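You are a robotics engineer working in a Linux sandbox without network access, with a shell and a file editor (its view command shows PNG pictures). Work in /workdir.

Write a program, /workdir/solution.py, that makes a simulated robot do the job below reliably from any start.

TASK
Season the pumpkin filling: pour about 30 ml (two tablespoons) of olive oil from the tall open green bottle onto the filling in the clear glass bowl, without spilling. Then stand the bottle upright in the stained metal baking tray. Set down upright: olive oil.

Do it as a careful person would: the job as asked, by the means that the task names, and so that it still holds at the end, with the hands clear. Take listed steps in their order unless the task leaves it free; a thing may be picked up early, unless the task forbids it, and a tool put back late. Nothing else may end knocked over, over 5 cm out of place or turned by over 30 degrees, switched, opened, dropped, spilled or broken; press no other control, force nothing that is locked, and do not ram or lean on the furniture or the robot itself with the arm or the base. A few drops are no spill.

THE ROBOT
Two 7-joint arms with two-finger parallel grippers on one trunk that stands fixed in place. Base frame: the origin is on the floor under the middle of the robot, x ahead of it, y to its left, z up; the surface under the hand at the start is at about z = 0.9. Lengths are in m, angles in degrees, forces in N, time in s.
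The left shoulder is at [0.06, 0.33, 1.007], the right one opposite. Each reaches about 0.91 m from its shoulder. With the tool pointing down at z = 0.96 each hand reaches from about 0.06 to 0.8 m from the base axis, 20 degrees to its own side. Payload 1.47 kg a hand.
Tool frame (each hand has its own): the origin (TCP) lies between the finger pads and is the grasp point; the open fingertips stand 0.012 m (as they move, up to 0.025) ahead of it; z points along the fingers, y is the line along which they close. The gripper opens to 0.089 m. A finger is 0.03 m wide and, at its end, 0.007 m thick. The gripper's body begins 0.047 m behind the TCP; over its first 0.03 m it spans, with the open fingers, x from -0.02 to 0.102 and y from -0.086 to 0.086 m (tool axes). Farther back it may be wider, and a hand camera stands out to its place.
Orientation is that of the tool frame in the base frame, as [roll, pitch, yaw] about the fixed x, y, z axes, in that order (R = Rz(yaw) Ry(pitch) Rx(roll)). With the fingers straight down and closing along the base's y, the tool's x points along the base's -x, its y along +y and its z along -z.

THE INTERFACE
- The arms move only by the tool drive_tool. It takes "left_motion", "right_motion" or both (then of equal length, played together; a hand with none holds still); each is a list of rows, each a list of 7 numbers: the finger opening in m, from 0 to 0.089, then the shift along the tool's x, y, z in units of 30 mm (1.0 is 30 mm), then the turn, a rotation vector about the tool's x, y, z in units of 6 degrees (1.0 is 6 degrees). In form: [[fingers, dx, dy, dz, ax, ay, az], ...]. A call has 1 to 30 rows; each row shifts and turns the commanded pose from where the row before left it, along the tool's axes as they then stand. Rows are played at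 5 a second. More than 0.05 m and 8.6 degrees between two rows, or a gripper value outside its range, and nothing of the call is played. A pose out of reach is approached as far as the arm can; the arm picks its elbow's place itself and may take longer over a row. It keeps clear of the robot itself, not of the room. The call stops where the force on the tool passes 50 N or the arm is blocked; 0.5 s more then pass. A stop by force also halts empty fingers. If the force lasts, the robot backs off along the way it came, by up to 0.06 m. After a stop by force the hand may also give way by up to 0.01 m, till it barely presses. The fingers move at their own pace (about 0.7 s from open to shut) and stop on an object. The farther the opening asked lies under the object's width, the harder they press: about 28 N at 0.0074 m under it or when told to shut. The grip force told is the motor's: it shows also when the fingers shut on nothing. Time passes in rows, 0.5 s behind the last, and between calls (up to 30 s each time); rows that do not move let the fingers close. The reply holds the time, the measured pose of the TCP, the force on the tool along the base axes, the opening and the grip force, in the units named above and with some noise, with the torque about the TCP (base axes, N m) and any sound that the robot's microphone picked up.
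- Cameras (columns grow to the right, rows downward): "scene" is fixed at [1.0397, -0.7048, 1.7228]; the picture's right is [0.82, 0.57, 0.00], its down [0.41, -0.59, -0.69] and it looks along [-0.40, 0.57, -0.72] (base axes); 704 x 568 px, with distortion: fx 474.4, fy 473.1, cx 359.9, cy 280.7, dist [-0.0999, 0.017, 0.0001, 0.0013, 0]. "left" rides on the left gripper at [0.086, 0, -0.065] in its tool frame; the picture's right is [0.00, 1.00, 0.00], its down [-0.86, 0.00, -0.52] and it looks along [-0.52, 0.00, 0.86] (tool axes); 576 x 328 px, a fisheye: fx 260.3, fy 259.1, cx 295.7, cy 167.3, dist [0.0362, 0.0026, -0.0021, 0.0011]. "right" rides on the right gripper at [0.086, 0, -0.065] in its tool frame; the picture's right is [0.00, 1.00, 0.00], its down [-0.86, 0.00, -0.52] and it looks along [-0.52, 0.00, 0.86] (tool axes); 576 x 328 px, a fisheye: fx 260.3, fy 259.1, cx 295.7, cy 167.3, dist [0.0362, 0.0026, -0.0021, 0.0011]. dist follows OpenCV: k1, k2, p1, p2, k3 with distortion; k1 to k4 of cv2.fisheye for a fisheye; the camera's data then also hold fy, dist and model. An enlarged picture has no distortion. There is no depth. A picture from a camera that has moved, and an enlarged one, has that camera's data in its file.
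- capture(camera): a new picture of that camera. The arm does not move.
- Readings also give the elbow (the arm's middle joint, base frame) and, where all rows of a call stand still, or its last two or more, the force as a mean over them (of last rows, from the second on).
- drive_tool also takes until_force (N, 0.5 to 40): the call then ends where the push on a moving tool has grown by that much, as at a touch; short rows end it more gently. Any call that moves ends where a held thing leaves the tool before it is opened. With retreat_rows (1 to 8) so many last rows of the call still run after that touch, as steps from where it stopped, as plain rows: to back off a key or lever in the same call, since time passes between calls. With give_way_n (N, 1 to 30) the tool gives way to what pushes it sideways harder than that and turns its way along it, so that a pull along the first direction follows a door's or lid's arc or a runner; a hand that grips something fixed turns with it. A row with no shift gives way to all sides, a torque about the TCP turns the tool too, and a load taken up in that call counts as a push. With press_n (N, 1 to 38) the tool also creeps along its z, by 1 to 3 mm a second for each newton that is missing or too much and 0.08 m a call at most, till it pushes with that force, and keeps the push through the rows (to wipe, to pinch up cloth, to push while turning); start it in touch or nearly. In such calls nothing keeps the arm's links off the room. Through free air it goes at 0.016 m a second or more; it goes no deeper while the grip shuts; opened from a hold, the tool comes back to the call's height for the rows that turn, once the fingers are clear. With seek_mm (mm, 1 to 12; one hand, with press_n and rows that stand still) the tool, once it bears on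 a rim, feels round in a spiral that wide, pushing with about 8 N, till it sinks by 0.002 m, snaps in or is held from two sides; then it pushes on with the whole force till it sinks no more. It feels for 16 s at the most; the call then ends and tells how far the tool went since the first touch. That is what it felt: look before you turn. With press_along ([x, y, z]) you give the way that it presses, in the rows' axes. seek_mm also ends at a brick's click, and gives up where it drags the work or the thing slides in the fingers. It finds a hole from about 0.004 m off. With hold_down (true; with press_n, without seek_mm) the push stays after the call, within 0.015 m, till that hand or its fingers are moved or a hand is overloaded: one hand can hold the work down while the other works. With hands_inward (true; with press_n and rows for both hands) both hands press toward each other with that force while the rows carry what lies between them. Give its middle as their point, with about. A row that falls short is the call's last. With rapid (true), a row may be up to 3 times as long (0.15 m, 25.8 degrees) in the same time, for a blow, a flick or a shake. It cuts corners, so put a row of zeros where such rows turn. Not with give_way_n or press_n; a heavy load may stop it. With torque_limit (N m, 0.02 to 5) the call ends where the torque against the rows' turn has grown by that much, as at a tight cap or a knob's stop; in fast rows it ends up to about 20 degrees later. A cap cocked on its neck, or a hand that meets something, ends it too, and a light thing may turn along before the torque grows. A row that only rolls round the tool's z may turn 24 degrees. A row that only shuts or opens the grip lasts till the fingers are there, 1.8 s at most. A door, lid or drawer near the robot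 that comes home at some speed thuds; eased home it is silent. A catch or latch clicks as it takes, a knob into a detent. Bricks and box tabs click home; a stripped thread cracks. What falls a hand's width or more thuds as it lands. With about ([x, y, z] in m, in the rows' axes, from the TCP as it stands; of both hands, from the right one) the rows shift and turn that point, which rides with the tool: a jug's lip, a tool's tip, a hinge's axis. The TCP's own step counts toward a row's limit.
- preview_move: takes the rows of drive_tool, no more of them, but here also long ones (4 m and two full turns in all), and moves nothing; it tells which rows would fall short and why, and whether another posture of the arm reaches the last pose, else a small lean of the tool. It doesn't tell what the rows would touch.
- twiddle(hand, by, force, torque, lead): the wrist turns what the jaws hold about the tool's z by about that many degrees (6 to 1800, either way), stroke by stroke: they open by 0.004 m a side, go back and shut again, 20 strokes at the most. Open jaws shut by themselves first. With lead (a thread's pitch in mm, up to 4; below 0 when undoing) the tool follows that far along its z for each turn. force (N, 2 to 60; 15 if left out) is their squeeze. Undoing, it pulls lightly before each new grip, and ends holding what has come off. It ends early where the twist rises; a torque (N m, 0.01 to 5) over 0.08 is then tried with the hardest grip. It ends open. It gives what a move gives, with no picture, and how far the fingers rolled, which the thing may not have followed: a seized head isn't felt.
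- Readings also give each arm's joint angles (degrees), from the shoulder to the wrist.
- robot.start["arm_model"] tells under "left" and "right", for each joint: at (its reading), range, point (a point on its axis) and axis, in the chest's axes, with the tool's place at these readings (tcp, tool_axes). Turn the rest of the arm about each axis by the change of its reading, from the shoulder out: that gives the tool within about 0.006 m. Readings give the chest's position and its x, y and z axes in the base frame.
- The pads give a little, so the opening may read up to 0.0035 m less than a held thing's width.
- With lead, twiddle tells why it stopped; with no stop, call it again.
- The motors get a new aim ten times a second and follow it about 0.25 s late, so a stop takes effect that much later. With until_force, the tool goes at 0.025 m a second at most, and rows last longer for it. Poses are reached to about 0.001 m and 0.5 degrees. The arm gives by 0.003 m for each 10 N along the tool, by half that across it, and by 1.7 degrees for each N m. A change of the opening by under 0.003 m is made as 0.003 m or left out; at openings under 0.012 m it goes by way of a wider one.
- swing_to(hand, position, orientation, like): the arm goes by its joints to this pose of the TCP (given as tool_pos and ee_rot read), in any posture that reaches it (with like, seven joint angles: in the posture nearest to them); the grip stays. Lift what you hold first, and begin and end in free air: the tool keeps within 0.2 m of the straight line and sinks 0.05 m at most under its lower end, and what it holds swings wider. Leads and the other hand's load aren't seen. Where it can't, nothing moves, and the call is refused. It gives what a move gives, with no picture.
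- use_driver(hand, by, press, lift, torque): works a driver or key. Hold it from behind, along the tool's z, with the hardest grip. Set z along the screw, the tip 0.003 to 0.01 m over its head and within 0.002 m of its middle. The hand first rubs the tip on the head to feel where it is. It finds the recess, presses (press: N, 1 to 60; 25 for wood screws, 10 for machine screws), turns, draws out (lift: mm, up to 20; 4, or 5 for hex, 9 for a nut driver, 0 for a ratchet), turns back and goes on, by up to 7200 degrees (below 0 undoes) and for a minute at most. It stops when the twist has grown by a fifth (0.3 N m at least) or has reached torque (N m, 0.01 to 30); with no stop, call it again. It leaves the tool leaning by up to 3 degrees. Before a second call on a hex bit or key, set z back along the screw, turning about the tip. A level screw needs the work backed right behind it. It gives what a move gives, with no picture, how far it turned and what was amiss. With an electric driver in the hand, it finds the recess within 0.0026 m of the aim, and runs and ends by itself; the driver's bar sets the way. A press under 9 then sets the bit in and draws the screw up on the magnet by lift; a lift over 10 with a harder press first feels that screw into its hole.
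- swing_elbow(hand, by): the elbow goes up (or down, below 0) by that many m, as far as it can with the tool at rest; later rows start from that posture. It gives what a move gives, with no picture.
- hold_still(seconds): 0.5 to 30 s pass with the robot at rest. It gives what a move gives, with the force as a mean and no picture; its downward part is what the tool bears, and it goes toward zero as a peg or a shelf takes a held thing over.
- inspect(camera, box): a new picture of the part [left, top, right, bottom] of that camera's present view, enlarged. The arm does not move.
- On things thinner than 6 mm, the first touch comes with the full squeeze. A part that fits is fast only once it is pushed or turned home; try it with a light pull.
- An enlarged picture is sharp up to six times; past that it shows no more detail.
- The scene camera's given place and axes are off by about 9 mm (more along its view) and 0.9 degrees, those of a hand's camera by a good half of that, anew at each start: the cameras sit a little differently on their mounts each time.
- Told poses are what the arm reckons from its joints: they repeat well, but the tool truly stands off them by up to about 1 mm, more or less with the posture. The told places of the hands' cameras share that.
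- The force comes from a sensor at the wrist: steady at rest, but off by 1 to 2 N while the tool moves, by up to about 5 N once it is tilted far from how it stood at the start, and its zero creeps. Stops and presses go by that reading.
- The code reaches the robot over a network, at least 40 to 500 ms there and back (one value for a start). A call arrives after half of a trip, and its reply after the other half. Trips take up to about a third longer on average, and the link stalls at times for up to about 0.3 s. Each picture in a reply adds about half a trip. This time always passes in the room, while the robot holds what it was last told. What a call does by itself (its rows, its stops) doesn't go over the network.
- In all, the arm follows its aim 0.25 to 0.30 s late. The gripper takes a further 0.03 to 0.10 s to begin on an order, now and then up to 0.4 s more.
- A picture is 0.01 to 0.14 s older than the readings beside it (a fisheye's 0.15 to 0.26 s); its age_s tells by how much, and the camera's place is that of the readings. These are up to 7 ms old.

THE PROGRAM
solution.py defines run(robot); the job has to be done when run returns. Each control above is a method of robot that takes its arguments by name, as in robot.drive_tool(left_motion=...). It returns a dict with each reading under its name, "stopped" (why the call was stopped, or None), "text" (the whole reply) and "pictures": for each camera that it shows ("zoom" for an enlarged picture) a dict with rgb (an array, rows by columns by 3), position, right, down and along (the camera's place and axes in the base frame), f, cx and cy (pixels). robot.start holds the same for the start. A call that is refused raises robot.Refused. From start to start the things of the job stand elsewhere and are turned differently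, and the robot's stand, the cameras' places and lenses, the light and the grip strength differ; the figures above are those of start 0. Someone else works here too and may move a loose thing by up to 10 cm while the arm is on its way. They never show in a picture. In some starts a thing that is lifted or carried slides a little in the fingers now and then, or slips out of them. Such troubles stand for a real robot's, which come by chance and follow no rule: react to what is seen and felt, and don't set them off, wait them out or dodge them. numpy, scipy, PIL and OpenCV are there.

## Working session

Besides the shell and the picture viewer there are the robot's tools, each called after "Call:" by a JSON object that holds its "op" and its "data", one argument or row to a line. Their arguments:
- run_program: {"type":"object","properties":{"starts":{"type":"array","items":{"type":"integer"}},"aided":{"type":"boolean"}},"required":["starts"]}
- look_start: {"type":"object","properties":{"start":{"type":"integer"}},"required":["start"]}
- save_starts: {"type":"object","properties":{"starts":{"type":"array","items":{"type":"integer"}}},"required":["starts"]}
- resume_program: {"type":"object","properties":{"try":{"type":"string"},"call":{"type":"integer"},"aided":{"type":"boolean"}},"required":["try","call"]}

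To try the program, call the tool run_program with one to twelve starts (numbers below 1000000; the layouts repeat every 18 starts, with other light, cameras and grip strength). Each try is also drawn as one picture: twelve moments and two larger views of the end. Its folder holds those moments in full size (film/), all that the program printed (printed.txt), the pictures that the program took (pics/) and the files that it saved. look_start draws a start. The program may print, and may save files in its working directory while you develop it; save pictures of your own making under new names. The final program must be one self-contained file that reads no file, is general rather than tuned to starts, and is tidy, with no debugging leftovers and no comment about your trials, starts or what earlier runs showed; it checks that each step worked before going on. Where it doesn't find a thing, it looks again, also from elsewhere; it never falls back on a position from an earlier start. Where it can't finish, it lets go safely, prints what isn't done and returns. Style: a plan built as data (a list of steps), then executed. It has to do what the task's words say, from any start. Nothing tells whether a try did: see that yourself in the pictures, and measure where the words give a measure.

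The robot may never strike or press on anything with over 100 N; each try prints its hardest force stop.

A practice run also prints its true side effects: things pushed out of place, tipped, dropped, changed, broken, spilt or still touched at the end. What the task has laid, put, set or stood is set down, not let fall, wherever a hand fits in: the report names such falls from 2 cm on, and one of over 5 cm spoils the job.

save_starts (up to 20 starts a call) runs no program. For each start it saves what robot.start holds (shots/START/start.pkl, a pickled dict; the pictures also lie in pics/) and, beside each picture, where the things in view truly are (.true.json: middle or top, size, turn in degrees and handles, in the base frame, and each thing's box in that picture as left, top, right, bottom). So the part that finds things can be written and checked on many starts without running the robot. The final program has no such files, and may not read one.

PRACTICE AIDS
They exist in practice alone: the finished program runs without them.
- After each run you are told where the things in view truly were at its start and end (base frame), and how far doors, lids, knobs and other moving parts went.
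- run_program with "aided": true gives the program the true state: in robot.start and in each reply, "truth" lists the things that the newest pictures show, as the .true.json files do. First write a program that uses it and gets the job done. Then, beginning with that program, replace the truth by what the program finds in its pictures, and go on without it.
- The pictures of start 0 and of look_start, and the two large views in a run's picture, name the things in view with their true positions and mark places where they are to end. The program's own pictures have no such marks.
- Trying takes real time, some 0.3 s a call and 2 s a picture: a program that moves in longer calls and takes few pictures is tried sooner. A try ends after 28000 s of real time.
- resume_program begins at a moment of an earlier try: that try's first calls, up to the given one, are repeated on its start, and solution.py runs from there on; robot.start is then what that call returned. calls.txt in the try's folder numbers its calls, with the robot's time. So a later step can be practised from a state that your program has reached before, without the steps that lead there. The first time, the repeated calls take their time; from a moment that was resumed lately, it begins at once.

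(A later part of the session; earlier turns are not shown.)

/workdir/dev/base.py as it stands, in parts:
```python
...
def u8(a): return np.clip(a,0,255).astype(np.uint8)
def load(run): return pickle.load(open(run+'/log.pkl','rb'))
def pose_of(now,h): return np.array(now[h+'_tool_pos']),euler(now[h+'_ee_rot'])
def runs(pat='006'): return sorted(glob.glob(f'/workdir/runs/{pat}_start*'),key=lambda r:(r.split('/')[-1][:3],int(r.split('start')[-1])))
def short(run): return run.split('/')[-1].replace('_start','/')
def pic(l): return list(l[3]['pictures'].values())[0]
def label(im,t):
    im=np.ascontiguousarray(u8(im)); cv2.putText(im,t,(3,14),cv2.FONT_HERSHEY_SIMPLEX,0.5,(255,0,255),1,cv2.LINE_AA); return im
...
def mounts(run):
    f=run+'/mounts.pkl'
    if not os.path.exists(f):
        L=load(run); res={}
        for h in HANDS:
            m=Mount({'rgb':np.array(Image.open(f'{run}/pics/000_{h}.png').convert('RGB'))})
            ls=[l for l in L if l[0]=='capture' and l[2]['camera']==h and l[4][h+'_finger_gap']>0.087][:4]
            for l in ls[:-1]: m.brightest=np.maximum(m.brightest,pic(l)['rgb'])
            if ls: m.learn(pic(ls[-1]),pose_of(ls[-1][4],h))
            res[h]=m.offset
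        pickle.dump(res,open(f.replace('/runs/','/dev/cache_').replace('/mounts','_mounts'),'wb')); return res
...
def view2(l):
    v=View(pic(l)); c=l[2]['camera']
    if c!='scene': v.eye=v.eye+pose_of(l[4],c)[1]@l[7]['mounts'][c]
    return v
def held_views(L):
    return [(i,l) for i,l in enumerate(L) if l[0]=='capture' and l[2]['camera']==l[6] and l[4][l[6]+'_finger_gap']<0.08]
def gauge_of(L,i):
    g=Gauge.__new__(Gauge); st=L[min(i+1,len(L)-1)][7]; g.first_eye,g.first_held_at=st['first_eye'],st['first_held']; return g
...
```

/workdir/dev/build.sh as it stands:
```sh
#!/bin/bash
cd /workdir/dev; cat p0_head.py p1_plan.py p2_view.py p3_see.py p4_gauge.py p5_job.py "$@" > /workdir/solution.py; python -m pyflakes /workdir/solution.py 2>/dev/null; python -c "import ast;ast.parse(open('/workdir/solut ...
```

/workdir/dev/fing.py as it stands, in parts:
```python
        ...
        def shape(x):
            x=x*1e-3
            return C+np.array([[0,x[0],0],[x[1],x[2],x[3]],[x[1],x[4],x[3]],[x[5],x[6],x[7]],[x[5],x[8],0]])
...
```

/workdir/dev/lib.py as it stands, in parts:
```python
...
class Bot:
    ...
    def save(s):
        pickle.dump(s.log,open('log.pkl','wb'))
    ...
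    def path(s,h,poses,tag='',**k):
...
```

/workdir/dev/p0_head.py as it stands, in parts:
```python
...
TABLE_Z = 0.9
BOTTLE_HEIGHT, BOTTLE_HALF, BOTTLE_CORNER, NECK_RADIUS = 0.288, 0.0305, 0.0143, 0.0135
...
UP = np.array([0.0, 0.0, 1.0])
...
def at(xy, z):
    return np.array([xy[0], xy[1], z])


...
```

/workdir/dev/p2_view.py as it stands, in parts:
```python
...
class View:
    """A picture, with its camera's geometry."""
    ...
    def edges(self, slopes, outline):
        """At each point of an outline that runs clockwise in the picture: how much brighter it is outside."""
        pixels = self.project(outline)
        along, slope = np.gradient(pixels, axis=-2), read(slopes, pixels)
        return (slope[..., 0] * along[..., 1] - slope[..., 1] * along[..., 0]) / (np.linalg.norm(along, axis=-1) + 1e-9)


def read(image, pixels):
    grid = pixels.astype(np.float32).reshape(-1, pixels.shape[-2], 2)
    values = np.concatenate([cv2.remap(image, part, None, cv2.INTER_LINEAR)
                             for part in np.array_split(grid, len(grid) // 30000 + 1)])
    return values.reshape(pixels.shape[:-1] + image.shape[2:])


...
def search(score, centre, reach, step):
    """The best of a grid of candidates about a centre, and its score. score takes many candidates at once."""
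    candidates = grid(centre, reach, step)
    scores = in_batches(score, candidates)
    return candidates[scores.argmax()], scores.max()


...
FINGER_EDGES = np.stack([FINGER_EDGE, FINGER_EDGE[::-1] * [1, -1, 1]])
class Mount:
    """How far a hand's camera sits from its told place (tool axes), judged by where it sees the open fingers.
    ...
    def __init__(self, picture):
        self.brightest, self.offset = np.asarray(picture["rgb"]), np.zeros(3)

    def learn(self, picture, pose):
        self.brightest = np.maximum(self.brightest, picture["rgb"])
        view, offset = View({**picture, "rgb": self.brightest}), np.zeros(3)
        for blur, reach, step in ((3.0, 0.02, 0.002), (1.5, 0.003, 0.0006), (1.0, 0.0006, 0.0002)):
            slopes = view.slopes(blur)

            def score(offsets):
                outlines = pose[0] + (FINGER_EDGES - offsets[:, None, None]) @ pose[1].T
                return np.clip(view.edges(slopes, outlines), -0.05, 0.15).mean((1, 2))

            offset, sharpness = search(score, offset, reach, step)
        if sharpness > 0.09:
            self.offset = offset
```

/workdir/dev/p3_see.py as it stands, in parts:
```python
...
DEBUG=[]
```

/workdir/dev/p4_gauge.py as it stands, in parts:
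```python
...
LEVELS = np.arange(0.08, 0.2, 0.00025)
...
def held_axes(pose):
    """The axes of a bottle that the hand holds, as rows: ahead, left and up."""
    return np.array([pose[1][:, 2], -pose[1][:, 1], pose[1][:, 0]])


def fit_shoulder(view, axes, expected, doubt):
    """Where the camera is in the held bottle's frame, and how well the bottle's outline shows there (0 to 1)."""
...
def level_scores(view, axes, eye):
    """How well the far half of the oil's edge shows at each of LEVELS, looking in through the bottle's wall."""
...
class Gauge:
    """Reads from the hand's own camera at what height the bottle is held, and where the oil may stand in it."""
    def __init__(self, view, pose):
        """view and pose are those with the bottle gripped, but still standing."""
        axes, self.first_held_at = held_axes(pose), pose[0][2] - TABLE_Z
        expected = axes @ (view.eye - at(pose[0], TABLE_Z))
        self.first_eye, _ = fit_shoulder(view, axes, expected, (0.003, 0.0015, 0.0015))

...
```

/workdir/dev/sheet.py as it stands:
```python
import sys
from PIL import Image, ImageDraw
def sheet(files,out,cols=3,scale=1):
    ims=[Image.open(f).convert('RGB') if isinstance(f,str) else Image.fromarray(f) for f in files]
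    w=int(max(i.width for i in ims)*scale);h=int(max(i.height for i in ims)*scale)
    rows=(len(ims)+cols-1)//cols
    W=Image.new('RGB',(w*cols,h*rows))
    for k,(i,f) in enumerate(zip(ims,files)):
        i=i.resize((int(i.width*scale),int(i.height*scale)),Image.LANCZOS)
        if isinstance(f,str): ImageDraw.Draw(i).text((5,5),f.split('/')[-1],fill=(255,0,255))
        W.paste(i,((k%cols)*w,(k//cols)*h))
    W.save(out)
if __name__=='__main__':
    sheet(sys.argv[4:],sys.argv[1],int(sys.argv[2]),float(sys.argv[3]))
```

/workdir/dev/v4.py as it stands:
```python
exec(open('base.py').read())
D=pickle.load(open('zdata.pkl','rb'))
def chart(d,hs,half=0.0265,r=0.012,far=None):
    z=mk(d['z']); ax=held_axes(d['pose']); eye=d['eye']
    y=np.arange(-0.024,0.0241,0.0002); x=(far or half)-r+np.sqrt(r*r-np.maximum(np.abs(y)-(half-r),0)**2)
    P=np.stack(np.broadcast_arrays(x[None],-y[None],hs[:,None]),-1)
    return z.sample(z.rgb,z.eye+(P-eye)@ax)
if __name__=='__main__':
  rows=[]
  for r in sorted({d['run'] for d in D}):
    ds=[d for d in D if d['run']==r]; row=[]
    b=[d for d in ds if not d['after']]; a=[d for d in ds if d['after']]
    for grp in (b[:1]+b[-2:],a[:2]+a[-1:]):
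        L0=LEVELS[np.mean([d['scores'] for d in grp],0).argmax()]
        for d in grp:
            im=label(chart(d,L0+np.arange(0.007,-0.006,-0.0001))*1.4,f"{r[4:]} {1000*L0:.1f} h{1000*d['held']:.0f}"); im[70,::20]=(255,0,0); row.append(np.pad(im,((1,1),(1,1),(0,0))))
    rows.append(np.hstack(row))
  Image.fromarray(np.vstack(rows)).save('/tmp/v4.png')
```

```bash
cd /workdir/dev; python - <<'EOF'
import json
T=json.load(open('true_ml.json')); T.update({"010/52":28,"010/53":23,"010/54":5,"010/55":24,"010/56":23,"010/57":27,"010/59":25,"010/60":17,"010/61":25,"010/62":25,"010/63":25,"010/64":19}); json.dump(T,open('true_ml.json','w'))
EOF
cat > slips.py <<'EOF'
exec(open('base.py').read())
for run in sys.argv[1:]:
    L=load('/workdir/runs/'+run); print(run)
    o=''
    for i,l in enumerate(L):
        h=l[6]
        if not h or l[4][h+'_finger_gap']>0.08 and 'let_go' not in l[1]: continue
        if l[0]=='hold_still': o+=f" F{l[3][h+'_mean force'][2]:.1f}"
        if l[0]=='drive_tool' and l[3]['stopped']: o+=' STOP:'+l[3]['stopped'][:70]
        if l[0]=='capture' and l[2]['camera']==h and l[4][h+'_finger_gap']<0.08:
            pose=pose_of(l[4],h); g=gauge_of(L,i); r=g.read(view2(l),pose); eye,c=DEBUG[-1]; t=l[5].get('olive oil bottle')
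            th=1000*(0.144-(pose[1].T@(np.array(t['centre'])-pose[0]))[0]) if t else 0
            o+=f" [{i} {l[1][0][:10]} {1000*(g.first_held_at+eye[2]-g.first_eye[2]):.0f}/{th:.0f} c{c:.2f} foot {t and t['foot_top_z'][0]} tilt {t and t['tilt']} gap {1000*l[4][h+'_finger_gap']:.0f}]\n"
    print(o)
EOF
python slips.py 010_start52 010_start54 010_start55 010_start56 010_start60 | grep -v -E "pour |tilt 0 gap 6.\]XX" | cut -c1-200
```

```text
010_start52
 [55 grip_bottl 126/126 c0.64 foot 0.9 tilt 0 gap 61]
 F-7.2 [58 lift_bottl 126/125 c0.64 foot 0.945 tilt 0 gap 61]
 F-7.2 [61 carry_to_b 126/125 c0.64 foot 0.945 tilt 0 gap 61]
 F-6.7 [67 carry_to_b 125/126 c0.47 foot 0.945 tilt 0 gap 61]
 F-6.7 STOP:stopped in row 17 (right hand): the force on the tool changed by as mu F0.7 [80 grip_bottl 125/125 c0.82 foot 0.9 tilt 0 gap 62]
 F-7.2 [83 lift_bottl 125/125 c0.82 foot 0.945 tilt 0 gap 62]
 F-7.1 [86 carry_to_b 125/125 c0.82 foot 0.945 tilt 0 gap 62]
 F-6.9 [92 carry_to_b 125/125 c0.81 foot 0.945 tilt 0 gap 62]
 F-6.8 [98 read_level 125/125 c0.79 foot 0.965 tilt 0 gap 62]
 F-6.8 [102 read_level 125/125 c0.77 foot 0.985 tilt 0 gap 62]
 F-6.3 [122 carry_to_t 140/139 c0.72 foot 0.931 tilt 0 gap 61]
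 STOP:stopped in row 15 (right hand): the force on the tool changed by as mu F-0.9 [129 set_down 140/139 c0.75 foot 0.902 tilt 0 gap 61]

010_start54
 [58 grip_bottl 126/126 c0.76 foot 0.9 tilt 0 gap 62]
 F-7.2 [61 lift_bottl 156/155 c0.47 foot 0.915 tilt 0 gap 61]
 F-7.2 STOP:stopped in row 5 (right hand): the force on the tool changed by as muc F-0.9 [75 grip_bottl 125/125 c0.69 foot 0.9 tilt 0 gap 63]
 F-7.3 [78 lift_bottl 124/125 c0.67 foot 0.944 tilt 0 gap 63]
 F-7.3 [81 carry_to_b 124/125 c0.66 foot 0.944 tilt 0 gap 63]
 F-7.3 [87 carry_to_b 124/125 c0.76 foot 0.944 tilt 0 gap 63]
 F-7.3 [93 carry_to_b 124/125 c0.78 foot 0.943 tilt 0 gap 63]
 F-7.4 [99 carry_to_b 124/125 c0.74 foot 0.944 tilt 0 gap 63]
 F-7.3 [121 carry_to_t 125/126 c0.68 foot 0.942 tilt 1 gap 61]
 STOP:stopped in row 16 (right hand): the force on the tool changed by as mu F-0.9 [128 set_down 125/126 c0.68 foot 0.901 tilt 1 gap 61]

010_start55
 [58 grip_bottl 125/125 c0.52 foot 0.9 tilt 0 gap 61]
 F-6.5 [61 lift_bottl 124/126 c0.48 foot 0.944 tilt 0 gap 61]
 F-6.5 STOP:stopped in row 18 (right hand): the force on the tool changed by as mu F-0.6 [73 grip_bottl 126/126 c0.84 foot 0.9 tilt 0 gap 61]
 F-6.5 [76 lift_bottl 130/130 c0.83 foot 0.94 tilt 0 gap 61]
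 F-6.4 [79 carry_to_b 130/129 c0.83 foot 0.94 tilt 0 gap 61]
 F-6.3 [85 carry_to_b 130/130 c0.78 foot 0.944 tilt 0 gap 61]
 F-6.3 [91 carry_to_b 131/130 c0.74 foot 0.945 tilt 1 gap 61]
 F-6.2 [97 read_level 130/130 c0.75 foot 0.966 tilt 1 gap 61]
 F-6.3 [101 read_level 130/130 c0.74 foot 0.985 tilt 1 gap 61]
 F-6.1 [121 carry_to_t 136/136 c0.70 foot 0.946 tilt 0 gap 61]
 STOP:stopped in row 18 (right hand): the force on the tool changed by as mu F-1.4 [128 set_down 136/136 c0.71 foot 0.902 tilt 0 gap 61]

010_start56
 [55 grip_bottl 113/125 c0.49 foot 0.9 tilt 0 gap 61]
 F-6.2 [58 lift_bottl 107/144 c0.50 foot 0.926 tilt 0 gap 61]
 F-6.2 STOP:stopped in row 8 (right hand): the force on the tool changed by as muc F1.1 [72 grip_bottl 125/125 c0.76 foot 0.9 tilt 0 gap 61]
 F-6.2 [75 lift_bottl 131/131 c0.81 foot 0.939 tilt 0 gap 61]
 F-6.2 [78 carry_to_b 131/131 c0.81 foot 0.939 tilt 0 gap 61]
 F-6.1 [84 carry_to_b 131/131 c0.79 foot 0.944 tilt 0 gap 61]
 F-6.2 [106 carry_to_t 131/131 c0.82 foot 0.945 tilt 0 gap 61]
 STOP:stopped in row 17 (right hand): the force on the tool changed by as mu F-0.1 [113 set_down 131/131 c0.83 foot 0.902 tilt 0 gap 61]

010_start60
 [57 grip_bottl 125/125 c0.87 foot 0.9 tilt 0 gap 62]
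 F-6.0 [60 lift_bottl 153/153 c0.62 foot 0.917 tilt 0 gap 61]
 F-6.0 STOP:stopped in row 12 (left hand): the force on the tool changed by as muc F0.3 [74 grip_bottl 125/125 c0.88 foot 0.9 tilt 0 gap 61]
 F-5.8 [77 lift_bottl 130/129 c0.86 foot 0.94 tilt 0 gap 61]
 F-5.8 [80 carry_to_b 130/129 c0.86 foot 0.94 tilt 0 gap 61]
 F-5.8 [86 carry_to_b 135/134 c0.82 foot 0.94 tilt 1 gap 61]
 F-5.6 [92 carry_to_b 141/141 c0.76 foot 0.94 tilt 1 gap 61]
 F-5.9 [98 carry_to_b 141/140 c0.74 foot 0.945 tilt 1 gap 61]
 F-6.0 [104 read_level 144/143 c0.72 foot 0.962 tilt 1 gap 61]
 F-5.8 [108 read_level 143/143 c0.74 foot 0.982 tilt 1 gap 61]
 F-6.2 [129 carry_to_t 165/164 c0.41 foot 0.923 tilt 1 gap 61]
 F-6.3 STOP:stopped in row 4 (left hand): the force on the tool changed by as much F-0.4 [145 grip_bottl 125/125 c0.87 foot 0.9 tilt 0 gap 61]
 F-5.8 [148 lift_bottl 125/125 c0.85 foot 0.945 tilt 0 gap 61]
 F-6.3 [154 carry_to_t 135/134 c0.75 foot 0.936 tilt 0 gap 61]
 STOP:stopped in row 17 (left hand): the force on the tool changed by as muc F-0.8 [161 set_down 135/134 c0.78 foot 0.902 tilt 0 gap 61]
```

```bash
cd /workdir/dev; cat > t14.py <<'EOF'
exec(open('base.py').read())
for run in runs('010')+runs('009'):
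    L=load(run); h=L[-1][6]; o=''
    ms=[tuple(np.round(1000*l[7]['mounts'][h],1)) for l in L]
    import itertools
    o=' '.join(f"{list(map(float,k))}@{next(g)[0]}" for k,g in itertools.groupby(enumerate(ms),lambda x:x[1]))
    print(short(run),o)
    for i,l in held_views(L):
        if l[1][0]=='grip_bottle':
            v=view2(l); pose=pose_of(l[4],h); ax=held_axes(pose); ex=ax@(v.eye-at(pose[0],TABLE_Z)); t=l[5]['olive oil bottle']
            e,c=fit_shoulder(v,ax,ex,(0.003,0.0015,0.0015)); e2,c2=fit_shoulder(v,ax,ex,(0.006,0.004,0.004))
            print('    ',i,'exp',np.round(1000*ex,1),'fit',np.round(1000*(e-ex),1),round(c,2),'wide',np.round(1000*(e2-ex),1),round(c2,2),'bottle off',np.round(1000*ax@(np.array(t['centre'])-pose[0]),1)[:2])
EOF
python t14.py | cut -c1-260
```

```text
010/52 [0.0, 0.0, 0.0]@0 [2.2, -1.0, -5.6]@5 [2.4, -0.8, -5.6]@10 [2.0, -0.4, -5.6]@12 [2.2, -0.8, -5.6]@16 [2.0, -0.4, -6.0]@19 [2.0, -0.4, -5.6]@22 [2.2, -0.2, -5.8]@28 [1.4, -1.4, 5.8]@31 [1.2, -1.4, 5.8]@34 [1.6, -0.8, 6.2]@37 [1.8, -1.2, 5.8]@43 [1.2, -0.
     55 exp [-60.8   1.4 213.1] fit [-3.2 -4.  -1.8] 0.54 wide [-9.8  0.3  0.6] 0.8 bottle off [-0.6  0.6]
     80 exp [-7.100e+01  1.000e-01  2.134e+02] fit [0.6 1.7 0. ] 0.82 wide [0.6 1.7 0. ] 0.83 bottle off [-0.9 -0.1]
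010/53 [0.0, 0.0, 0.0]@0 [3.4, 0.2, -3.2]@5 [2.8, -0.8, -3.8]@12 [3.6, -0.8, -3.4]@14 [3.0, -0.4, -3.6]@18 [2.6, 0.0, -2.8]@21 [3.0, -0.4, -3.2]@24 [3.2, -0.6, -3.2]@27 [2.8, -0.4, -3.0]@30 [3.0, 0.0, -3.0]@33 [2.8, -0.6, -3.2]@36 [2.8, -0.4, -3.0]@39 [2.8, -0
     57 exp [-68.1  -0.  214.3] fit [-0.3  0.5  0.2] 0.86 wide [-0.3  0.5  0.2] 0.86 bottle off [-0.7  0.2]
010/54 [0.0, 0.0, 0.0]@0 [-1.0, -1.8, 3.4]@6 [-1.4, -2.4, 3.0]@13 [-1.8, -1.6, 3.2]@15 [-1.2, -1.8, 3.0]@19 [-0.8, -2.2, 3.2]@22 [-1.0, -1.8, 2.8]@25 [-1.6, -2.2, 3.2]@28 [-1.2, -2.2, 3.0]@31 [-1.2, -2.2, 2.8]@34 [-1.4, -2.2, 3.0]@37 [-1.4, -2.0, 3.0]@40 [-1.2
     58 exp [-60.7   1.  210.2] fit [3.8 1.7 0.8] 0.73 wide [3.8 1.7 0.8] 0.76 bottle off [-4.6 -1.3]
     75 exp [-61.6   1.  209.5] fit [6.7 1.8 0.5] 0.63 wide [6.7 1.8 0.5] 0.68 bottle off [-6.5 -0.5]
010/55 [0.0, 0.0, 0.0]@0 [1.2, 1.2, -7.6]@6 [1.2, 1.6, -7.0]@13 [1.6, 2.0, -6.8]@15 [1.6, 2.0, -7.0]@19 [1.8, 1.8, -6.8]@22 [1.4, 2.0, -7.0]@25 [1.8, 2.0, -6.8]@28 [1.4, 2.2, 5.2]@31 [1.2, 2.2, 5.8]@34 [1.0, 2.2, 5.4]@37 [0.6, 2.2, 5.8]@40 [0.6, 2.0, 5.6]@43 [
     58 exp [-59.4  -0.9 212.3] fit [-4.9  2.3 -0.8] 0.47 wide [-9.9 -1.   0.8] 0.8 bottle off [-1.6 -0.1]
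     73 exp [-57.4  -2.3 212.6] fit [-0.7  1.   0.9] 0.84 wide [-0.7  1.   0.9] 0.85 bottle off [-13.3   0.3]
010/56 [0.0, 0.0, 0.0]@0 [-3.4, 3.8, 0.8]@5 [-3.0, 3.2, 1.4]@10 [-3.0, 3.2, 1.6]@12 [-3.2, 3.2, 1.6]@16 [-3.2, 3.8, 1.6]@19 [-3.4, 3.0, 1.2]@22 [-3.8, 3.2, 1.2]@25 [-3.4, 3.2, 1.8]@28 [-3.4, 3.0, 1.6]@31 [-3.2, 3.6, 1.4]@34 [-3.6, 3.0, 15.4]@37 [-3.6, 3.2, 15.
     55 exp [-48.5  -4.1 207.2] fit [ 3.4 -1.4 -4.4] 0.33 wide [10. 10. -9.] 0.78 bottle off [-0.5 -0.2]
     72 exp [-48.2  -3.7 207.3] fit [ 0.5 -0.8 -0.1] 0.76 wide [ 9.6  8.4 -9.8] 0.84 bottle off [-14.5   0.5]
010/57 [0.0, 0.0, 0.0]@0 [0.6, 1.4, -1.4]@6 [-0.2, 2.8, -1.6]@10 [0.8, 3.6, -2.2]@12 [1.0, 3.2, -2.4]@16 [0.8, 2.6, -2.0]@19 [1.0, 2.6, -1.6]@22 [0.8, 2.8, -1.8]@25 [0.8, 2.6, -2.0]@28 [0.8, 2.8, -2.2]@31 [0.4, 2.8, -1.8]@34 [0.4, 2.8, -2.4]@37 [1.0, 2.8, -1.8
     55 exp [-65.2  -2.7 211.6] fit [-2.3 -0.5 -0.1] 0.88 wide [-2.3 -0.5 -0.1] 0.89 bottle off [1.3 0.2]
010/59 [0.0, 0.0, 0.0]@0 [-1.0, 2.2, -9.2]@5 [-1.0, 2.6, -10.0]@10 [-1.4, 2.4, -8.6]@12 [-1.4, 2.6, -9.8]@16 [-1.6, 2.4, -2.2]@19 [-1.8, 2.4, -1.2]@22 [-1.4, 2.6, -0.8]@25 [-1.8, 2.4, -0.8]@28 [-1.4, 2.4, -0.8]@31 [-1.4, 2.2, -1.6]@34 [-1.8, 2.4, -0.0]@37 [-2.
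     55 exp [-65.2  -2.2 208.6] fit [-8.3  1.3  1.2] 0.68 wide [-9.2  1.3  0.7] 0.83 bottle off [ 0.4 -1. ]
010/60 [0.0, 0.0, 0.0]@0 [2.0, -6.8, 1.8]@7 [2.2, -6.4, 3.0]@12 [2.2, -6.6, 2.6]@14 [2.2, -6.6, 3.4]@18 [1.6, -6.4, 2.8]@21 [2.0, -6.6, 3.0]@24 [1.8, -6.6, 3.0]@27 [2.0, -6.4, 3.0]@30 [1.8, -6.4, 2.8]@33 [2.2, -6.6, 2.8]@36 [2.0, -6.4, 2.8]@39 [1.8, -6.4, 2.8]
     57 exp [-62.6   7.9 213.2] fit [ 3.8 -0.7  0. ] 0.85 wide [ 3.8 -0.7  0. ] 0.87 bottle off [-2.5 -0.4]
     74 exp [-62.5   8.3 213.4] fit [ 1.  -1.   0.2] 0.87 wide [ 1.  -1.   0.2] 0.88 bottle off [ 0.4 -0.3]
     145 exp [-62.3   8.5 213.3] fit [ 0.5 -0.7  0.2] 0.88 wide [ 0.5 -0.7  0.2] 0.88 bottle off [ 0.7 -0.5]
010/61 [0.0, 0.0, 0.0]@0 [-8.8, 6.6, 8.8]@5 [-8.0, 8.4, 8.8]@10 [-9.2, 7.8, 9.0]@12 [-8.6, 8.0, 9.2]@16 [-9.4, 8.0, 9.0]@19 [-8.8, 7.8, 8.8]@22 [-8.8, 7.6, 9.0]@25 [-8.8, 7.4, 8.8]@28 [-8.6, 8.0, 9.0]@31 [-8.8, 7.6, 9.0]@34 [-8.2, 7.8, 8.8]@37 [-9.0, 7.6, 9.0]
     55 exp [-56.2  -7.2 203.3] fit [ 1.5  0.5 -0.1] 0.83 wide [ 1.5  0.5 -0.1] 0.83 bottle off [0.  0.1]
010/62 [0.0, 0.0, 0.0]@0 [-4.4, 1.6, 10.6]@6 [-4.2, 2.6, 10.2]@11 [-4.4, 1.8, 10.6]@13 [-5.0, 1.2, 10.4]@17 [-4.4, 1.2, 10.6]@20
     56 exp [-54.6  -1.9 207.2] fit [ 3.2  0.4 -0.4] 0.72 wide [ 3.2  0.4 -0.4] 0.73 bottle off [-2.6  0.1]
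010/63 [0.0, 0.0, 0.0]@0 [3.8, 2.6, 1.8]@5 [3.8, 2.4, 2.2]@10 [3.4, 2.8, 2.8]@12 [3.8, 2.8, 2.2]@16 [4.0, 2.8, 2.0]@19 [4.0, 2.6, 2.2]@22 [4.0, 2.8, 2.2]@25 [4.2, 2.6, 1.6]@28 [3.0, 2.8, 2.2]@31 [4.2, 2.6, 2.0]@34 [4.2, 2.6, 2.2]@37 [4.0, 2.0, 2.2]@40 [4.4, 2.
     55 exp [-61.5  -2.5 216.1] fit [ 1.8 -0.8  0.3] 0.85 wide [ 1.8 -0.8  0.3] 0.85 bottle off [-1.4 -0. ]
010/64 [0.0, 0.0, 0.0]@0 [1.8, 6.0, -4.4]@5 [2.2, 5.6, -4.6]@10 [2.6, 5.4, -4.6]@12 [2.6, 6.0, -4.8]@16 [2.6, 6.2, -4.8]@19 [1.6, 5.4, -5.8]@22 [2.0, 6.0, -4.6]@25 [2.0, 6.0, -4.2]@28 [2.4, 6.2, -4.0]@31 [2.4, 6.2, -3.4]@34 [2.4, 6.0, -3.6]@37 [2.4, 6.2, -3.6]
     55 exp [-64.8  -5.7 212.7] fit [-2.5 -1.5  0.6] 0.76 wide [-2.5 -1.5  0.6] 0.77 bottle off [-0.7  0.2]
009/39 [0.0, 0.0, 0.0]@0 [-8.6, 1.8, 4.4]@6 [-9.4, 1.4, 2.8]@10 [-9.2, 1.8, 2.4]@12 [-9.0, 2.2, 3.8]@61
     16 exp [-61.2  -3.  202.9] fit [-0.3 -0.8 -0.6] 0.85 wide [-0.3 -0.8 -0.7] 0.85 bottle off [-0.4  1. ]
009/40 [0.0, 0.0, 0.0]@0 [-1.6, 1.6, 7.4]@5 [-0.8, 1.4, 7.8]@10 [-1.0, 1.2, 7.6]@12 [-0.4, 1.4, 8.4]@67
     16 exp [-57.3   0.  210.9] fit [ 1.   0.5 -0.8] 0.77 wide [ 1.   0.5 -0.8] 0.77 bottle off [-1.4 -0.7]
009/41 [0.0, 0.0, 0.0]@0 [-0.4, 2.2, -4.2]@6 [-0.6, 2.2, -4.8]@11 [-0.8, 2.0, -4.2]@13 [-0.6, 2.2, -4.8]@62
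     17 exp [-69.6  -1.4 210.7] fit [1.5 0.2 0.1] 0.8 wide [1.5 0.2 0.1] 0.8 bottle off [-1.4 -0.3]
009/42 [0.0, 0.0, 0.0]@0 [1.6, 3.6, -0.4]@7 [2.0, 3.4, 0.4]@12 [1.4, 3.8, 0.4]@14 [1.8, 4.0, -1.4]@63
     18 exp [-64.9  -3.3 212.7] fit [-0.5 -0.5  0.4] 0.88 wide [-0.5 -0.5  0.4] 0.88 bottle off [ 0.3 -0.3]
009/43 [0.0, 0.0, 0.0]@0 [-1.2, 1.4, -3.6]@6 [-1.2, 2.8, -4.2]@12 [-1.4, 2.8, -4.0]@14 [-1.0, 2.2, -3.4]@69
     18 exp [-68.9  -2.1 209.5] fit [-0.5 -0.5 -0.3] 0.86 wide [-0.5 -0.5 -0.3] 0.86 bottle off [ 0.1 -0.1]
009/44 [0.0, 0.0, 0.0]@0 [2.6, -0.8, -4.4]@5 [2.6, -1.4, -4.4]@10 [2.6, -0.8, -4.0]@12 [3.4, -1.4, -4.6]@62
     16 exp [-68.    2.1 213.9] fit [3.3 0.7 0. ] 0.68 wide [3.5 0.7 0. ] 0.69 bottle off [-4.4 -0.3]
009/46 [0.0, 0.0, 0.0]@0 [-0.8, 3.2, 8.6]@6 [-1.4, 3.6, 8.0]@11 [-1.4, 3.4, 8.6]@13 [-1.4, 3.4, 8.2]@68
     17 exp [-57.1  -3.5 209.9] fit [0.8 0.  0. ] 0.83 wide [0.8 0.  0. ] 0.83 bottle off [-0.3  0. ]
009/47 [0.0, 0.0, 0.0]@0 [8.8, 1.4, -11.4]@5 [10.0, 4.0, -8.8]@10 [9.4, 3.6, -8.6]@12 [9.2, 1.6, -11.2]@74
     16 exp [-73.1  -1.6 220.5] fit [2.2 0.  0.4] 0.76 wide [2.2 0.  0.4] 0.76 bottle off [-2.8 -0.2]
009/48 [0.0, 0.0, 0.0]@0 [0.6, -8.8, 3.2]@5 [0.6, -8.4, 2.6]@10 [0.6, -8.4, 2.8]@12 [0.6, -8.8, 3.2]@70
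     16 exp [-63.2   9.1 210.9] fit [ 1.2  0.2 -0.6] 0.78 wide [ 1.2  0.2 -0.6] 0.79 bottle off [-0.7 -0.5]
009/49 [0.0, 0.0, 0.0]@0 [-2.6, -1.6, -0.2]@5 [-2.0, -1.2, 0.2]@12 [-2.2, -1.0, 0.0]@14
     18 exp [-64.1   2.  208.5] fit [ 2.3 -0.8 -1. ] 0.86 wide [ 2.3 -0.8 -1. ] 0.87 bottle off [-2.5  0.4]
009/50 [0.0, 0.0, 0.0]@0 [2.0, 0.6, -4.6]@5 [2.2, 0.2, -4.8]@12 [2.0, 0.2, -4.6]@14 [2.2, -0.2, -4.6]@69
     18 exp [-6.99e+01  1.00e-01  2.13e+02] fit [2.1 0.5 0.7] 0.73 wide [2.1 0.5 0.7] 0.73 bottle off [-1.8  0.4]
009/51 [0.0, 0.0, 0.0]@0 [-2.8, -0.6, 1.4]@5 [-3.6, -1.2, 0.4]@11 [-2.4, -0.8, -0.4]@13 [-2.8, -1.0, 1.6]@62
     17 exp [-64.2   1.2 209. ] fit [ 2.7  0.5 -0.6] 0.8 wide [ 2.7  0.5 -0.6] 0.8 bottle off [-2.2 -0.1]
```

```bash
cd /workdir/dev; cat > t15.py <<'EOF'
exec(open('base.py').read())
# mount sharpness history
def learn2(self,picture,pose):
    self.brightest = np.maximum(self.brightest, picture["rgb"])
    view, offset = View({**picture, "rgb": self.brightest}), np.zeros(3)
    for blur, reach, step in ((3.0, 0.02, 0.002), (1.5, 0.003, 0.0006), (1.0, 0.0006, 0.0002)):
        slopes = view.slopes(blur)
        def score(offsets):
            outlines = pose[0] + (FINGER_EDGES - offsets[:, None, None]) @ pose[1].T
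            return np.clip(view.edges(slopes, outlines), -0.05, 0.15).mean((1, 2))
        offset, sharpness = search(score, offset, reach, step)
    return offset,sharpness
ims=[]
for run in ['010_start52','010_start55','010_start56','010_start59','010_start62']:
    run='/workdir/runs/'+run; L=load(run); h=L[-1][6]
    m=Mount({'rgb':np.array(Image.open(f'{run}/pics/000_{h}.png').convert('RGB'))}); o=''
    for i,l in enumerate(L[:45]):
        if l[0]=='capture' and l[2]['camera']==h:
            of,sh=learn2(m,pic(l),pose_of(l[4],h)); o+=f' {i}:z{1000*of[2]:.1f}/{sh:.3f}'
            if i<13: b0=m.brightest.copy()
    print(short(run),o); ims.append(np.hstack([b0[170:],m.brightest[170:]]))
Image.fromarray(np.vstack(ims)).save('/tmp/t15.png')
EOF
python t15.py
```

```text
010/52  4:z-5.6/0.140 9:z-5.6/0.144 11:z-5.6/0.145 15:z-5.6/0.131 18:z-6.0/0.131 21:z-5.6/0.130 24:z-5.6/0.130 27:z-5.8/0.123 30:z5.8/0.100 33:z5.8/0.099 36:z6.2/0.104 39:z6.2/0.105 42:z5.8/0.100
010/55  5:z-7.6/0.138 12:z-7.0/0.136 14:z-6.8/0.135 18:z-7.0/0.129 21:z-6.8/0.124 24:z-7.0/0.124 27:z-6.8/0.124 30:z5.2/0.118 33:z5.8/0.118 36:z5.4/0.120 39:z5.8/0.120 42:z5.6/0.119
010/56  4:z0.8/0.133 9:z1.4/0.138 11:z1.6/0.140 15:z1.6/0.137 18:z1.6/0.135 21:z1.2/0.134 24:z1.2/0.133 27:z1.8/0.124 30:z1.6/0.124 33:z1.4/0.122 36:z15.4/0.109 39:z15.8/0.111 42:z16.0/0.113
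010/59  4:z-9.2/0.136 9:z-10.0/0.140 11:z-8.6/0.139 15:z-9.8/0.129 18:z-2.2/0.131 21:z-1.2/0.126 24:z-0.8/0.129 27:z-0.8/0.129 30:z-0.8/0.129 33:z-1.6/0.130 36:z-0.0/0.125 39:z-0.8/0.122 42:z0.0/0.125
010/62  5:z10.6/0.125 10:z10.2/0.134 12:z10.6/0.133 16:z10.4/0.098 19:z10.6/0.102 22:z10.2/0.086 25:z10.0/0.081 28:z10.4/0.083 31:z10.4/0.082 34:z10.0/0.081 37:z10.0/0.074 40:z10.2/0.076 43:z9.6/0.074
```

```bash
cd /workdir/dev; python - <<'EOF'
s=open('p2_view.py').read()
s=s.replace('''self.brightest, self.offset = np.asarray(picture["rgb"]), np.zeros(3)''','''self.brightest, self.offset, self.sharpness = np.asarray(picture["rgb"]), np.zeros(3), 0.09''')
s=s.replace('''        if sharpness > 0.09:
            self.offset = offset''','''        if sharpness > self.sharpness:
            self.offset, self.sharpness = offset, sharpness''')
open('p2_view.py','w').write(s)
s=open('p4_gauge.py').read()
s=s.replace("(0.003, 0.0015, 0.0015))","(0.004, 0.0015, 0.0015))")
open('p4_gauge.py','w').write(s)
EOF
cat > zdata.py <<'EOF'
exec(open('base.py').read())
TRUE=json.load(open('true_ml.json'))
out=pickle.load(open('zdata.pkl','rb')) if os.path.exists('zdata.pkl') and 'new' not in sys.argv else []
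have={d['run'] for d in out}
for run in runs('009')+runs('01[0-9]')+runs('02[0-9]'):
    if short(run) not in TRUE or short(run) in have: continue
    L=load(run); tips=[i for i,l in enumerate(L) if 'tip_bottle' in l[1]]
    h=L[-1][6]
    mo=[l[7]['mounts'][h] for l in L if l[1][:1]==['grip_bottle']][0]
    def V(l):
        v=View(pic(l)); v.eye=v.eye+pose_of(l[4],h)[1]@mo; return v
    g=None; gs=None
    for i,l in enumerate(L):
        if not(l[0]=='capture' and l[2]['camera']==h): continue
        scan='scan' in l[1]; pose=pose_of(l[4],h)
        if l[1][0]=='grip_bottle' and not scan: g=Gauge(V(l),pose); continue
        if not(i+1<len(L) and L[i+1][0]=='inspect' and (scan or l[4][h+'_finger_gap']<0.08)): continue
        v=V(l)
        if scan:
            if gs is None: gs=Gauge(v,pose); p0=pose; e0=v.eye.copy()
            eye=gs.first_eye+held_axes(pose)@(v.eye-e0); held=pose[0][2]-TABLE_Z; c=1
            seen=fit_shoulder(v,held_axes(pose),gs.first_eye+0.015*UP,(0.0007,0.0007,0.02))
        else:
            eye,c=fit_shoulder(v,held_axes(pose),g.first_eye+0.015*UP,(0.0007,0.0007,0.02)); held=g.first_held_at+eye[2]-g.first_eye[2]; seen=(eye,c)
        t=l[5].get('olive oil bottle'); th=0.144-(pose[1].T@(np.array(t['centre'])-pose[0]))[0] if t else None
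        z=V(L[i+1]); z.rgb=u8(z.rgb); sc=level_scores(v,held_axes(pose),eye); v.rgb=u8(v.rgb)
        out.append(dict(run=short(run),i=i,scan=scan,after=sum(i>t for t in tips[2::3]),tag=l[1],v=v.__dict__,z=z.__dict__,pose=pose,eye=eye,held=held,true_held=th,scores=sc,label=l[7]['label'],ml=TRUE[short(run)],seen=seen))
pickle.dump(out,open('zdata.pkl','wb')); print(len(out))
EOF
python zdata.py new; cat > v5.py <<'EOF'
exec(open('v4.py').read().split("if __name__")[0])
rows=[]
for r in sorted({d['run'] for d in D if d['scan']}):
    ds=sorted([d for d in D if d['run']==r and d['scan']],key=lambda d:d['eye'][2]); L0=LEVELS[np.mean([d['scores'] for d in ds[:4]],0).argmax()]
    row=[]
    for d in ds:
        e=d['eye']; entry=e[2]+(L0-e[2])*(e[0]+BOTTLE_HALF)/(e[0]-0.0265)
        im=label(chart(d,L0+np.arange(0.010,-0.004,-0.0001))[:,::2]*1.4,f"{r[4:]} {1000*L0:.0f} e{1000*entry:.0f}"); im[100,::10]=(255,0,0); row.append(np.pad(im,((1,1),(1,1),(0,0))))
    rows.append(np.hstack(row))
    print(r,np.round([1000*(d['seen'][0][2]-d['eye'][2]) for d in ds],1),np.round([d['seen'][1] for d in ds],2))
Image.fromarray(np.vstack(rows)).save('/tmp/v5.png')
EOF
python v5.py
```

```text
344
010/52 [-0.1 -0.3 -0.1  0.   0.1  0.3 -0.8  0.3  0.6  0.5 -0.8 -0.7] [0.82 0.8  0.79 0.81 0.79 0.8  0.79 0.75 0.74 0.71 0.68 0.67]
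010/53 [-1.4 -0.3 -0.2  0.  -0.   0.3  0.3  0.5  0.3 -0.   0.4  0.7] [0.85 0.85 0.83 0.84 0.83 0.81 0.8  0.74 0.72 0.63 0.62 0.6 ]
010/54 [-0.4 -0.4 -0.4  0.   0.1  0.3 -0.5  0.1 -0.5  0.  -0.4 -0.2] [0.73 0.67 0.72 0.76 0.75 0.73 0.68 0.63 0.62 0.57 0.53 0.54]
010/55 [-0.9 -0.8 -0.2 -0.   0.2  0.1 -0.4 -0.3 -0.8  0.2 -0.3  0.7] [0.82 0.84 0.79 0.81 0.78 0.73 0.71 0.73 0.68 0.64 0.61 0.6 ]
010/56 [-0.4 -0.6 -0.5  0.   0.2  0.3  0.5  0.6  0.5  0.5  0.8  0.4] [0.81 0.81 0.78 0.81 0.82 0.84 0.85 0.84 0.8  0.68 0.68 0.72]
010/57 [-1.  -0.3 -0.3  0.   0.1  0.1  0.4  0.5  0.3  0.3  0.3  0.4] [0.87 0.88 0.86 0.84 0.83 0.81 0.78 0.8  0.72 0.7  0.61 0.63]
010/59 [-0.6 -0.6 -0.7  0.  -0.5  0.5  0.2  0.7  0.2  0.8  0.4 -0.6] [0.9  0.87 0.83 0.81 0.81 0.74 0.73 0.64 0.68 0.61 0.56 0.55]
010/60 [-0.5 -0.3 -0.1 -0.   0.1  0.   0.2  0.4  0.4  0.5  0.6  1. ] [0.8  0.77 0.81 0.85 0.86 0.86 0.8  0.73 0.71 0.58 0.6  0.51]
010/61 [-7.7 -0.8 -0.3  0.   0.4  0.3  0.3  0.7  0.5  0.8  0.4  0.4] [0.84 0.82 0.84 0.81 0.76 0.8  0.76 0.76 0.67 0.6  0.54 0.54]
010/62 [-14.6   0.5   0.3   0.   -0.2   0.3   0.6   1.    0.2   0.5   0.2   0.6] [0.79 0.7  0.66 0.72 0.69 0.79 0.73 0.77 0.71 0.71 0.7  0.59]
010/63 [-0.5 -0.4 -0.3  0.  -0.1 -0.8 -0.2  0.1 -0.   0.8 -0.   0.6] [0.83 0.83 0.81 0.85 0.87 0.81 0.79 0.76 0.75 0.67 0.67 0.57]
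010/64 [-0.1 -0.6 -1.2  0.   0.2  0.1  0.7  0.6  0.  -0.2  0.  -0.6] [0.81 0.83 0.74 0.74 0.69 0.72 0.7  0.72 0.69 0.69 0.65 0.6 ]
```

View /tmp/v5.png

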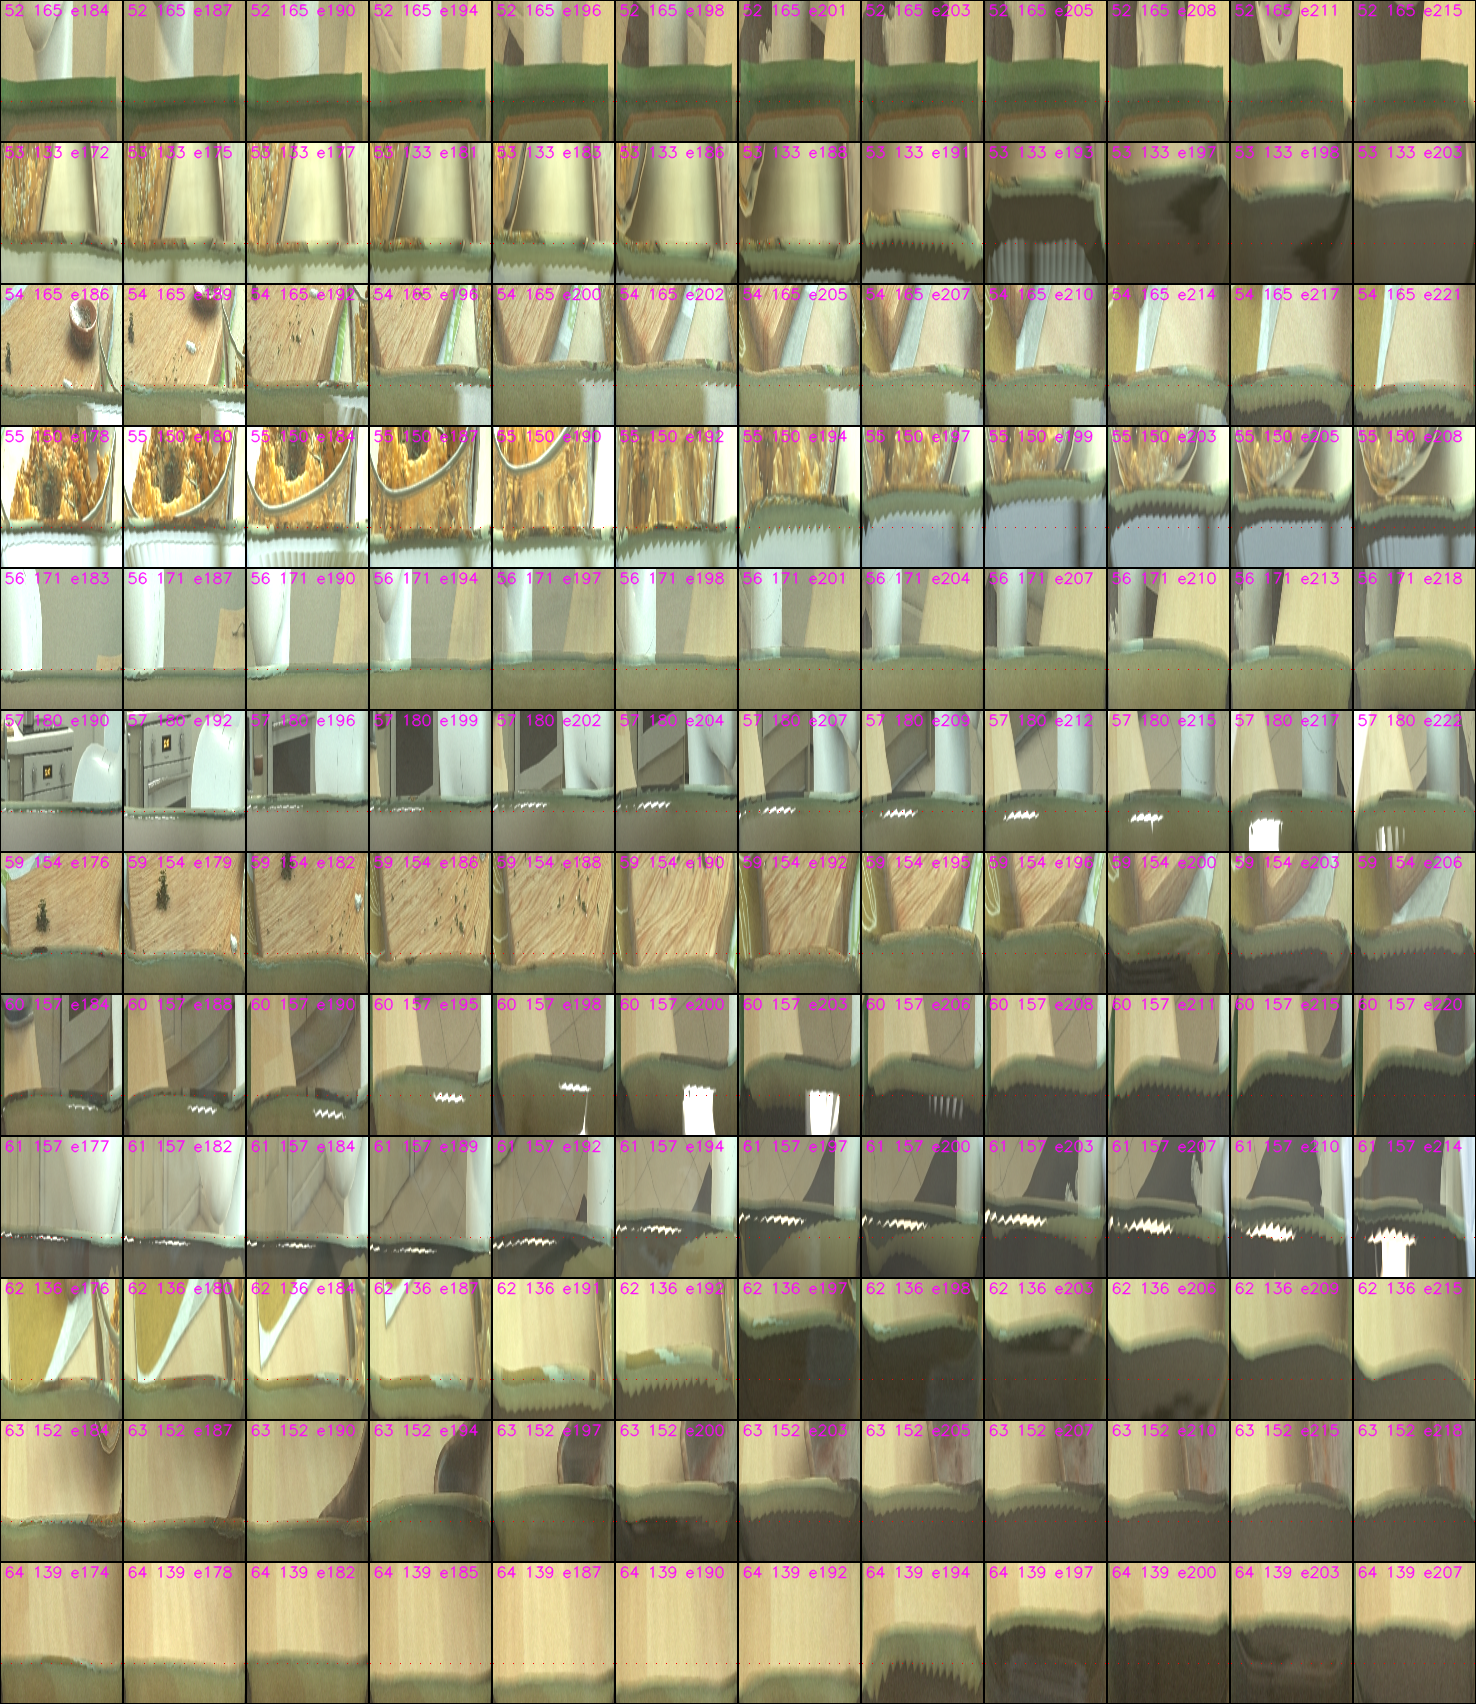

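```bash
cd /workdir/dev; cat > lens.py <<'EOF'
exec(open('v4.py').read().split("if __name__")[0])
def dp_edge(d,hs,sig=0.00025):
    C=np.log(chart(d,hs)+12)[:,50:191]
    S=cv2.GaussianBlur(C,(0,0),sigmaX=4,sigmaY=sig/0.0001)
    G=-np.gradient(S,axis=0)*sig/0.0001
    e=np.tanh(np.maximum(G.mean(2),-0.3*G.mean(2))/0.05)[:,::4]
    acc=e[:,0].copy(); back=[]
    for k in range(1,e.shape[1]):
        c=np.stack([np.roll(acc,s)-0.06*abs(s) for s in (-2,-1,0,1,2)]); back.append(c.argmax(0)-2); acc=c.max(0)+e[:,k]
    i=acc.argmax(); path=[i]
    for b in back[::-1]: i=(i-b[i])%len(hs); path.append(i)
    return hs[path].mean(),acc.max()/e.shape[1]
if __name__=='__main__':
    R=[]
    for r in sorted({d['run'] for d in D if d['scan']}):
        ds=sorted([d for d in D if d['run']==r and d['scan']],key=lambda d:d['eye'][2]); L0=LEVELS[np.mean([d['scores'] for d in ds[:4]],0).argmax()]
        for d in ds:
            a,s=dp_edge(d,L0+np.arange(0.009,-0.004,-0.0001)); R.append((int(r[4:]),*d['eye'],a,s))
        print(r,np.round([1000*x[4] for x in R[-len(ds):]],1))
    np.save('lens.npy',R)
EOF
python lens.py
```

```text
010/52 [167.2 167.4 167.6 168.1 168.7 168.6 169.1 168.8 169.2 168.6 169.2 161.9]
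010/53 [134.1 133.5 133.1 133.2 133.7 132.9 130.3 133.2 138.1 139.9 138.  137.5]
010/54 [164.5 164.8 165.2 166.6 167.1 167.2 166.6 166.6 166.6 166.4 163.2 162.6]
010/55 [150.  150.6 150.  149.5 149.6 149.9 152.7 153.8 155.3 152.1 151.6 150.9]
010/56 [170.7 170.9 171.2 171.7 172.5 172.3 172.9 173.1 172.9 173.7 173.1 173.9]
010/57 [180.1 179.4 180.9 180.5 180.6 181.9 181.2 181.4 181.4 181.5 181.4 181.1]
010/59 [154.3 153.5 153.5 153.4 152.9 152.9 153.3 155.7 156.1 153.3 154.  154. ]
010/60 [157.7 157.8 157.8 160.  161.1 161.1 161.  161.  158.2 158.1 159.2 160. ]
010/61 [157.1 156.7 156.6 156.2 157.4 158.6 159.6 159.3 159.9 157.2 156.9 158.3]
010/62 [135.9 136.2 136.2 135.9 133.3 135.5 141.  140.8 140.9 139.7 139.1 137.1]
010/63 [152.4 152.4 153.  154.3 155.2 155.5 153.2 153.5 153.7 153.2 154.  154. ]
010/64 [139.5 139.2 140.  138.  137.9 137.4 138.4 142.7 142.8 142.6 143.  142.6]
```

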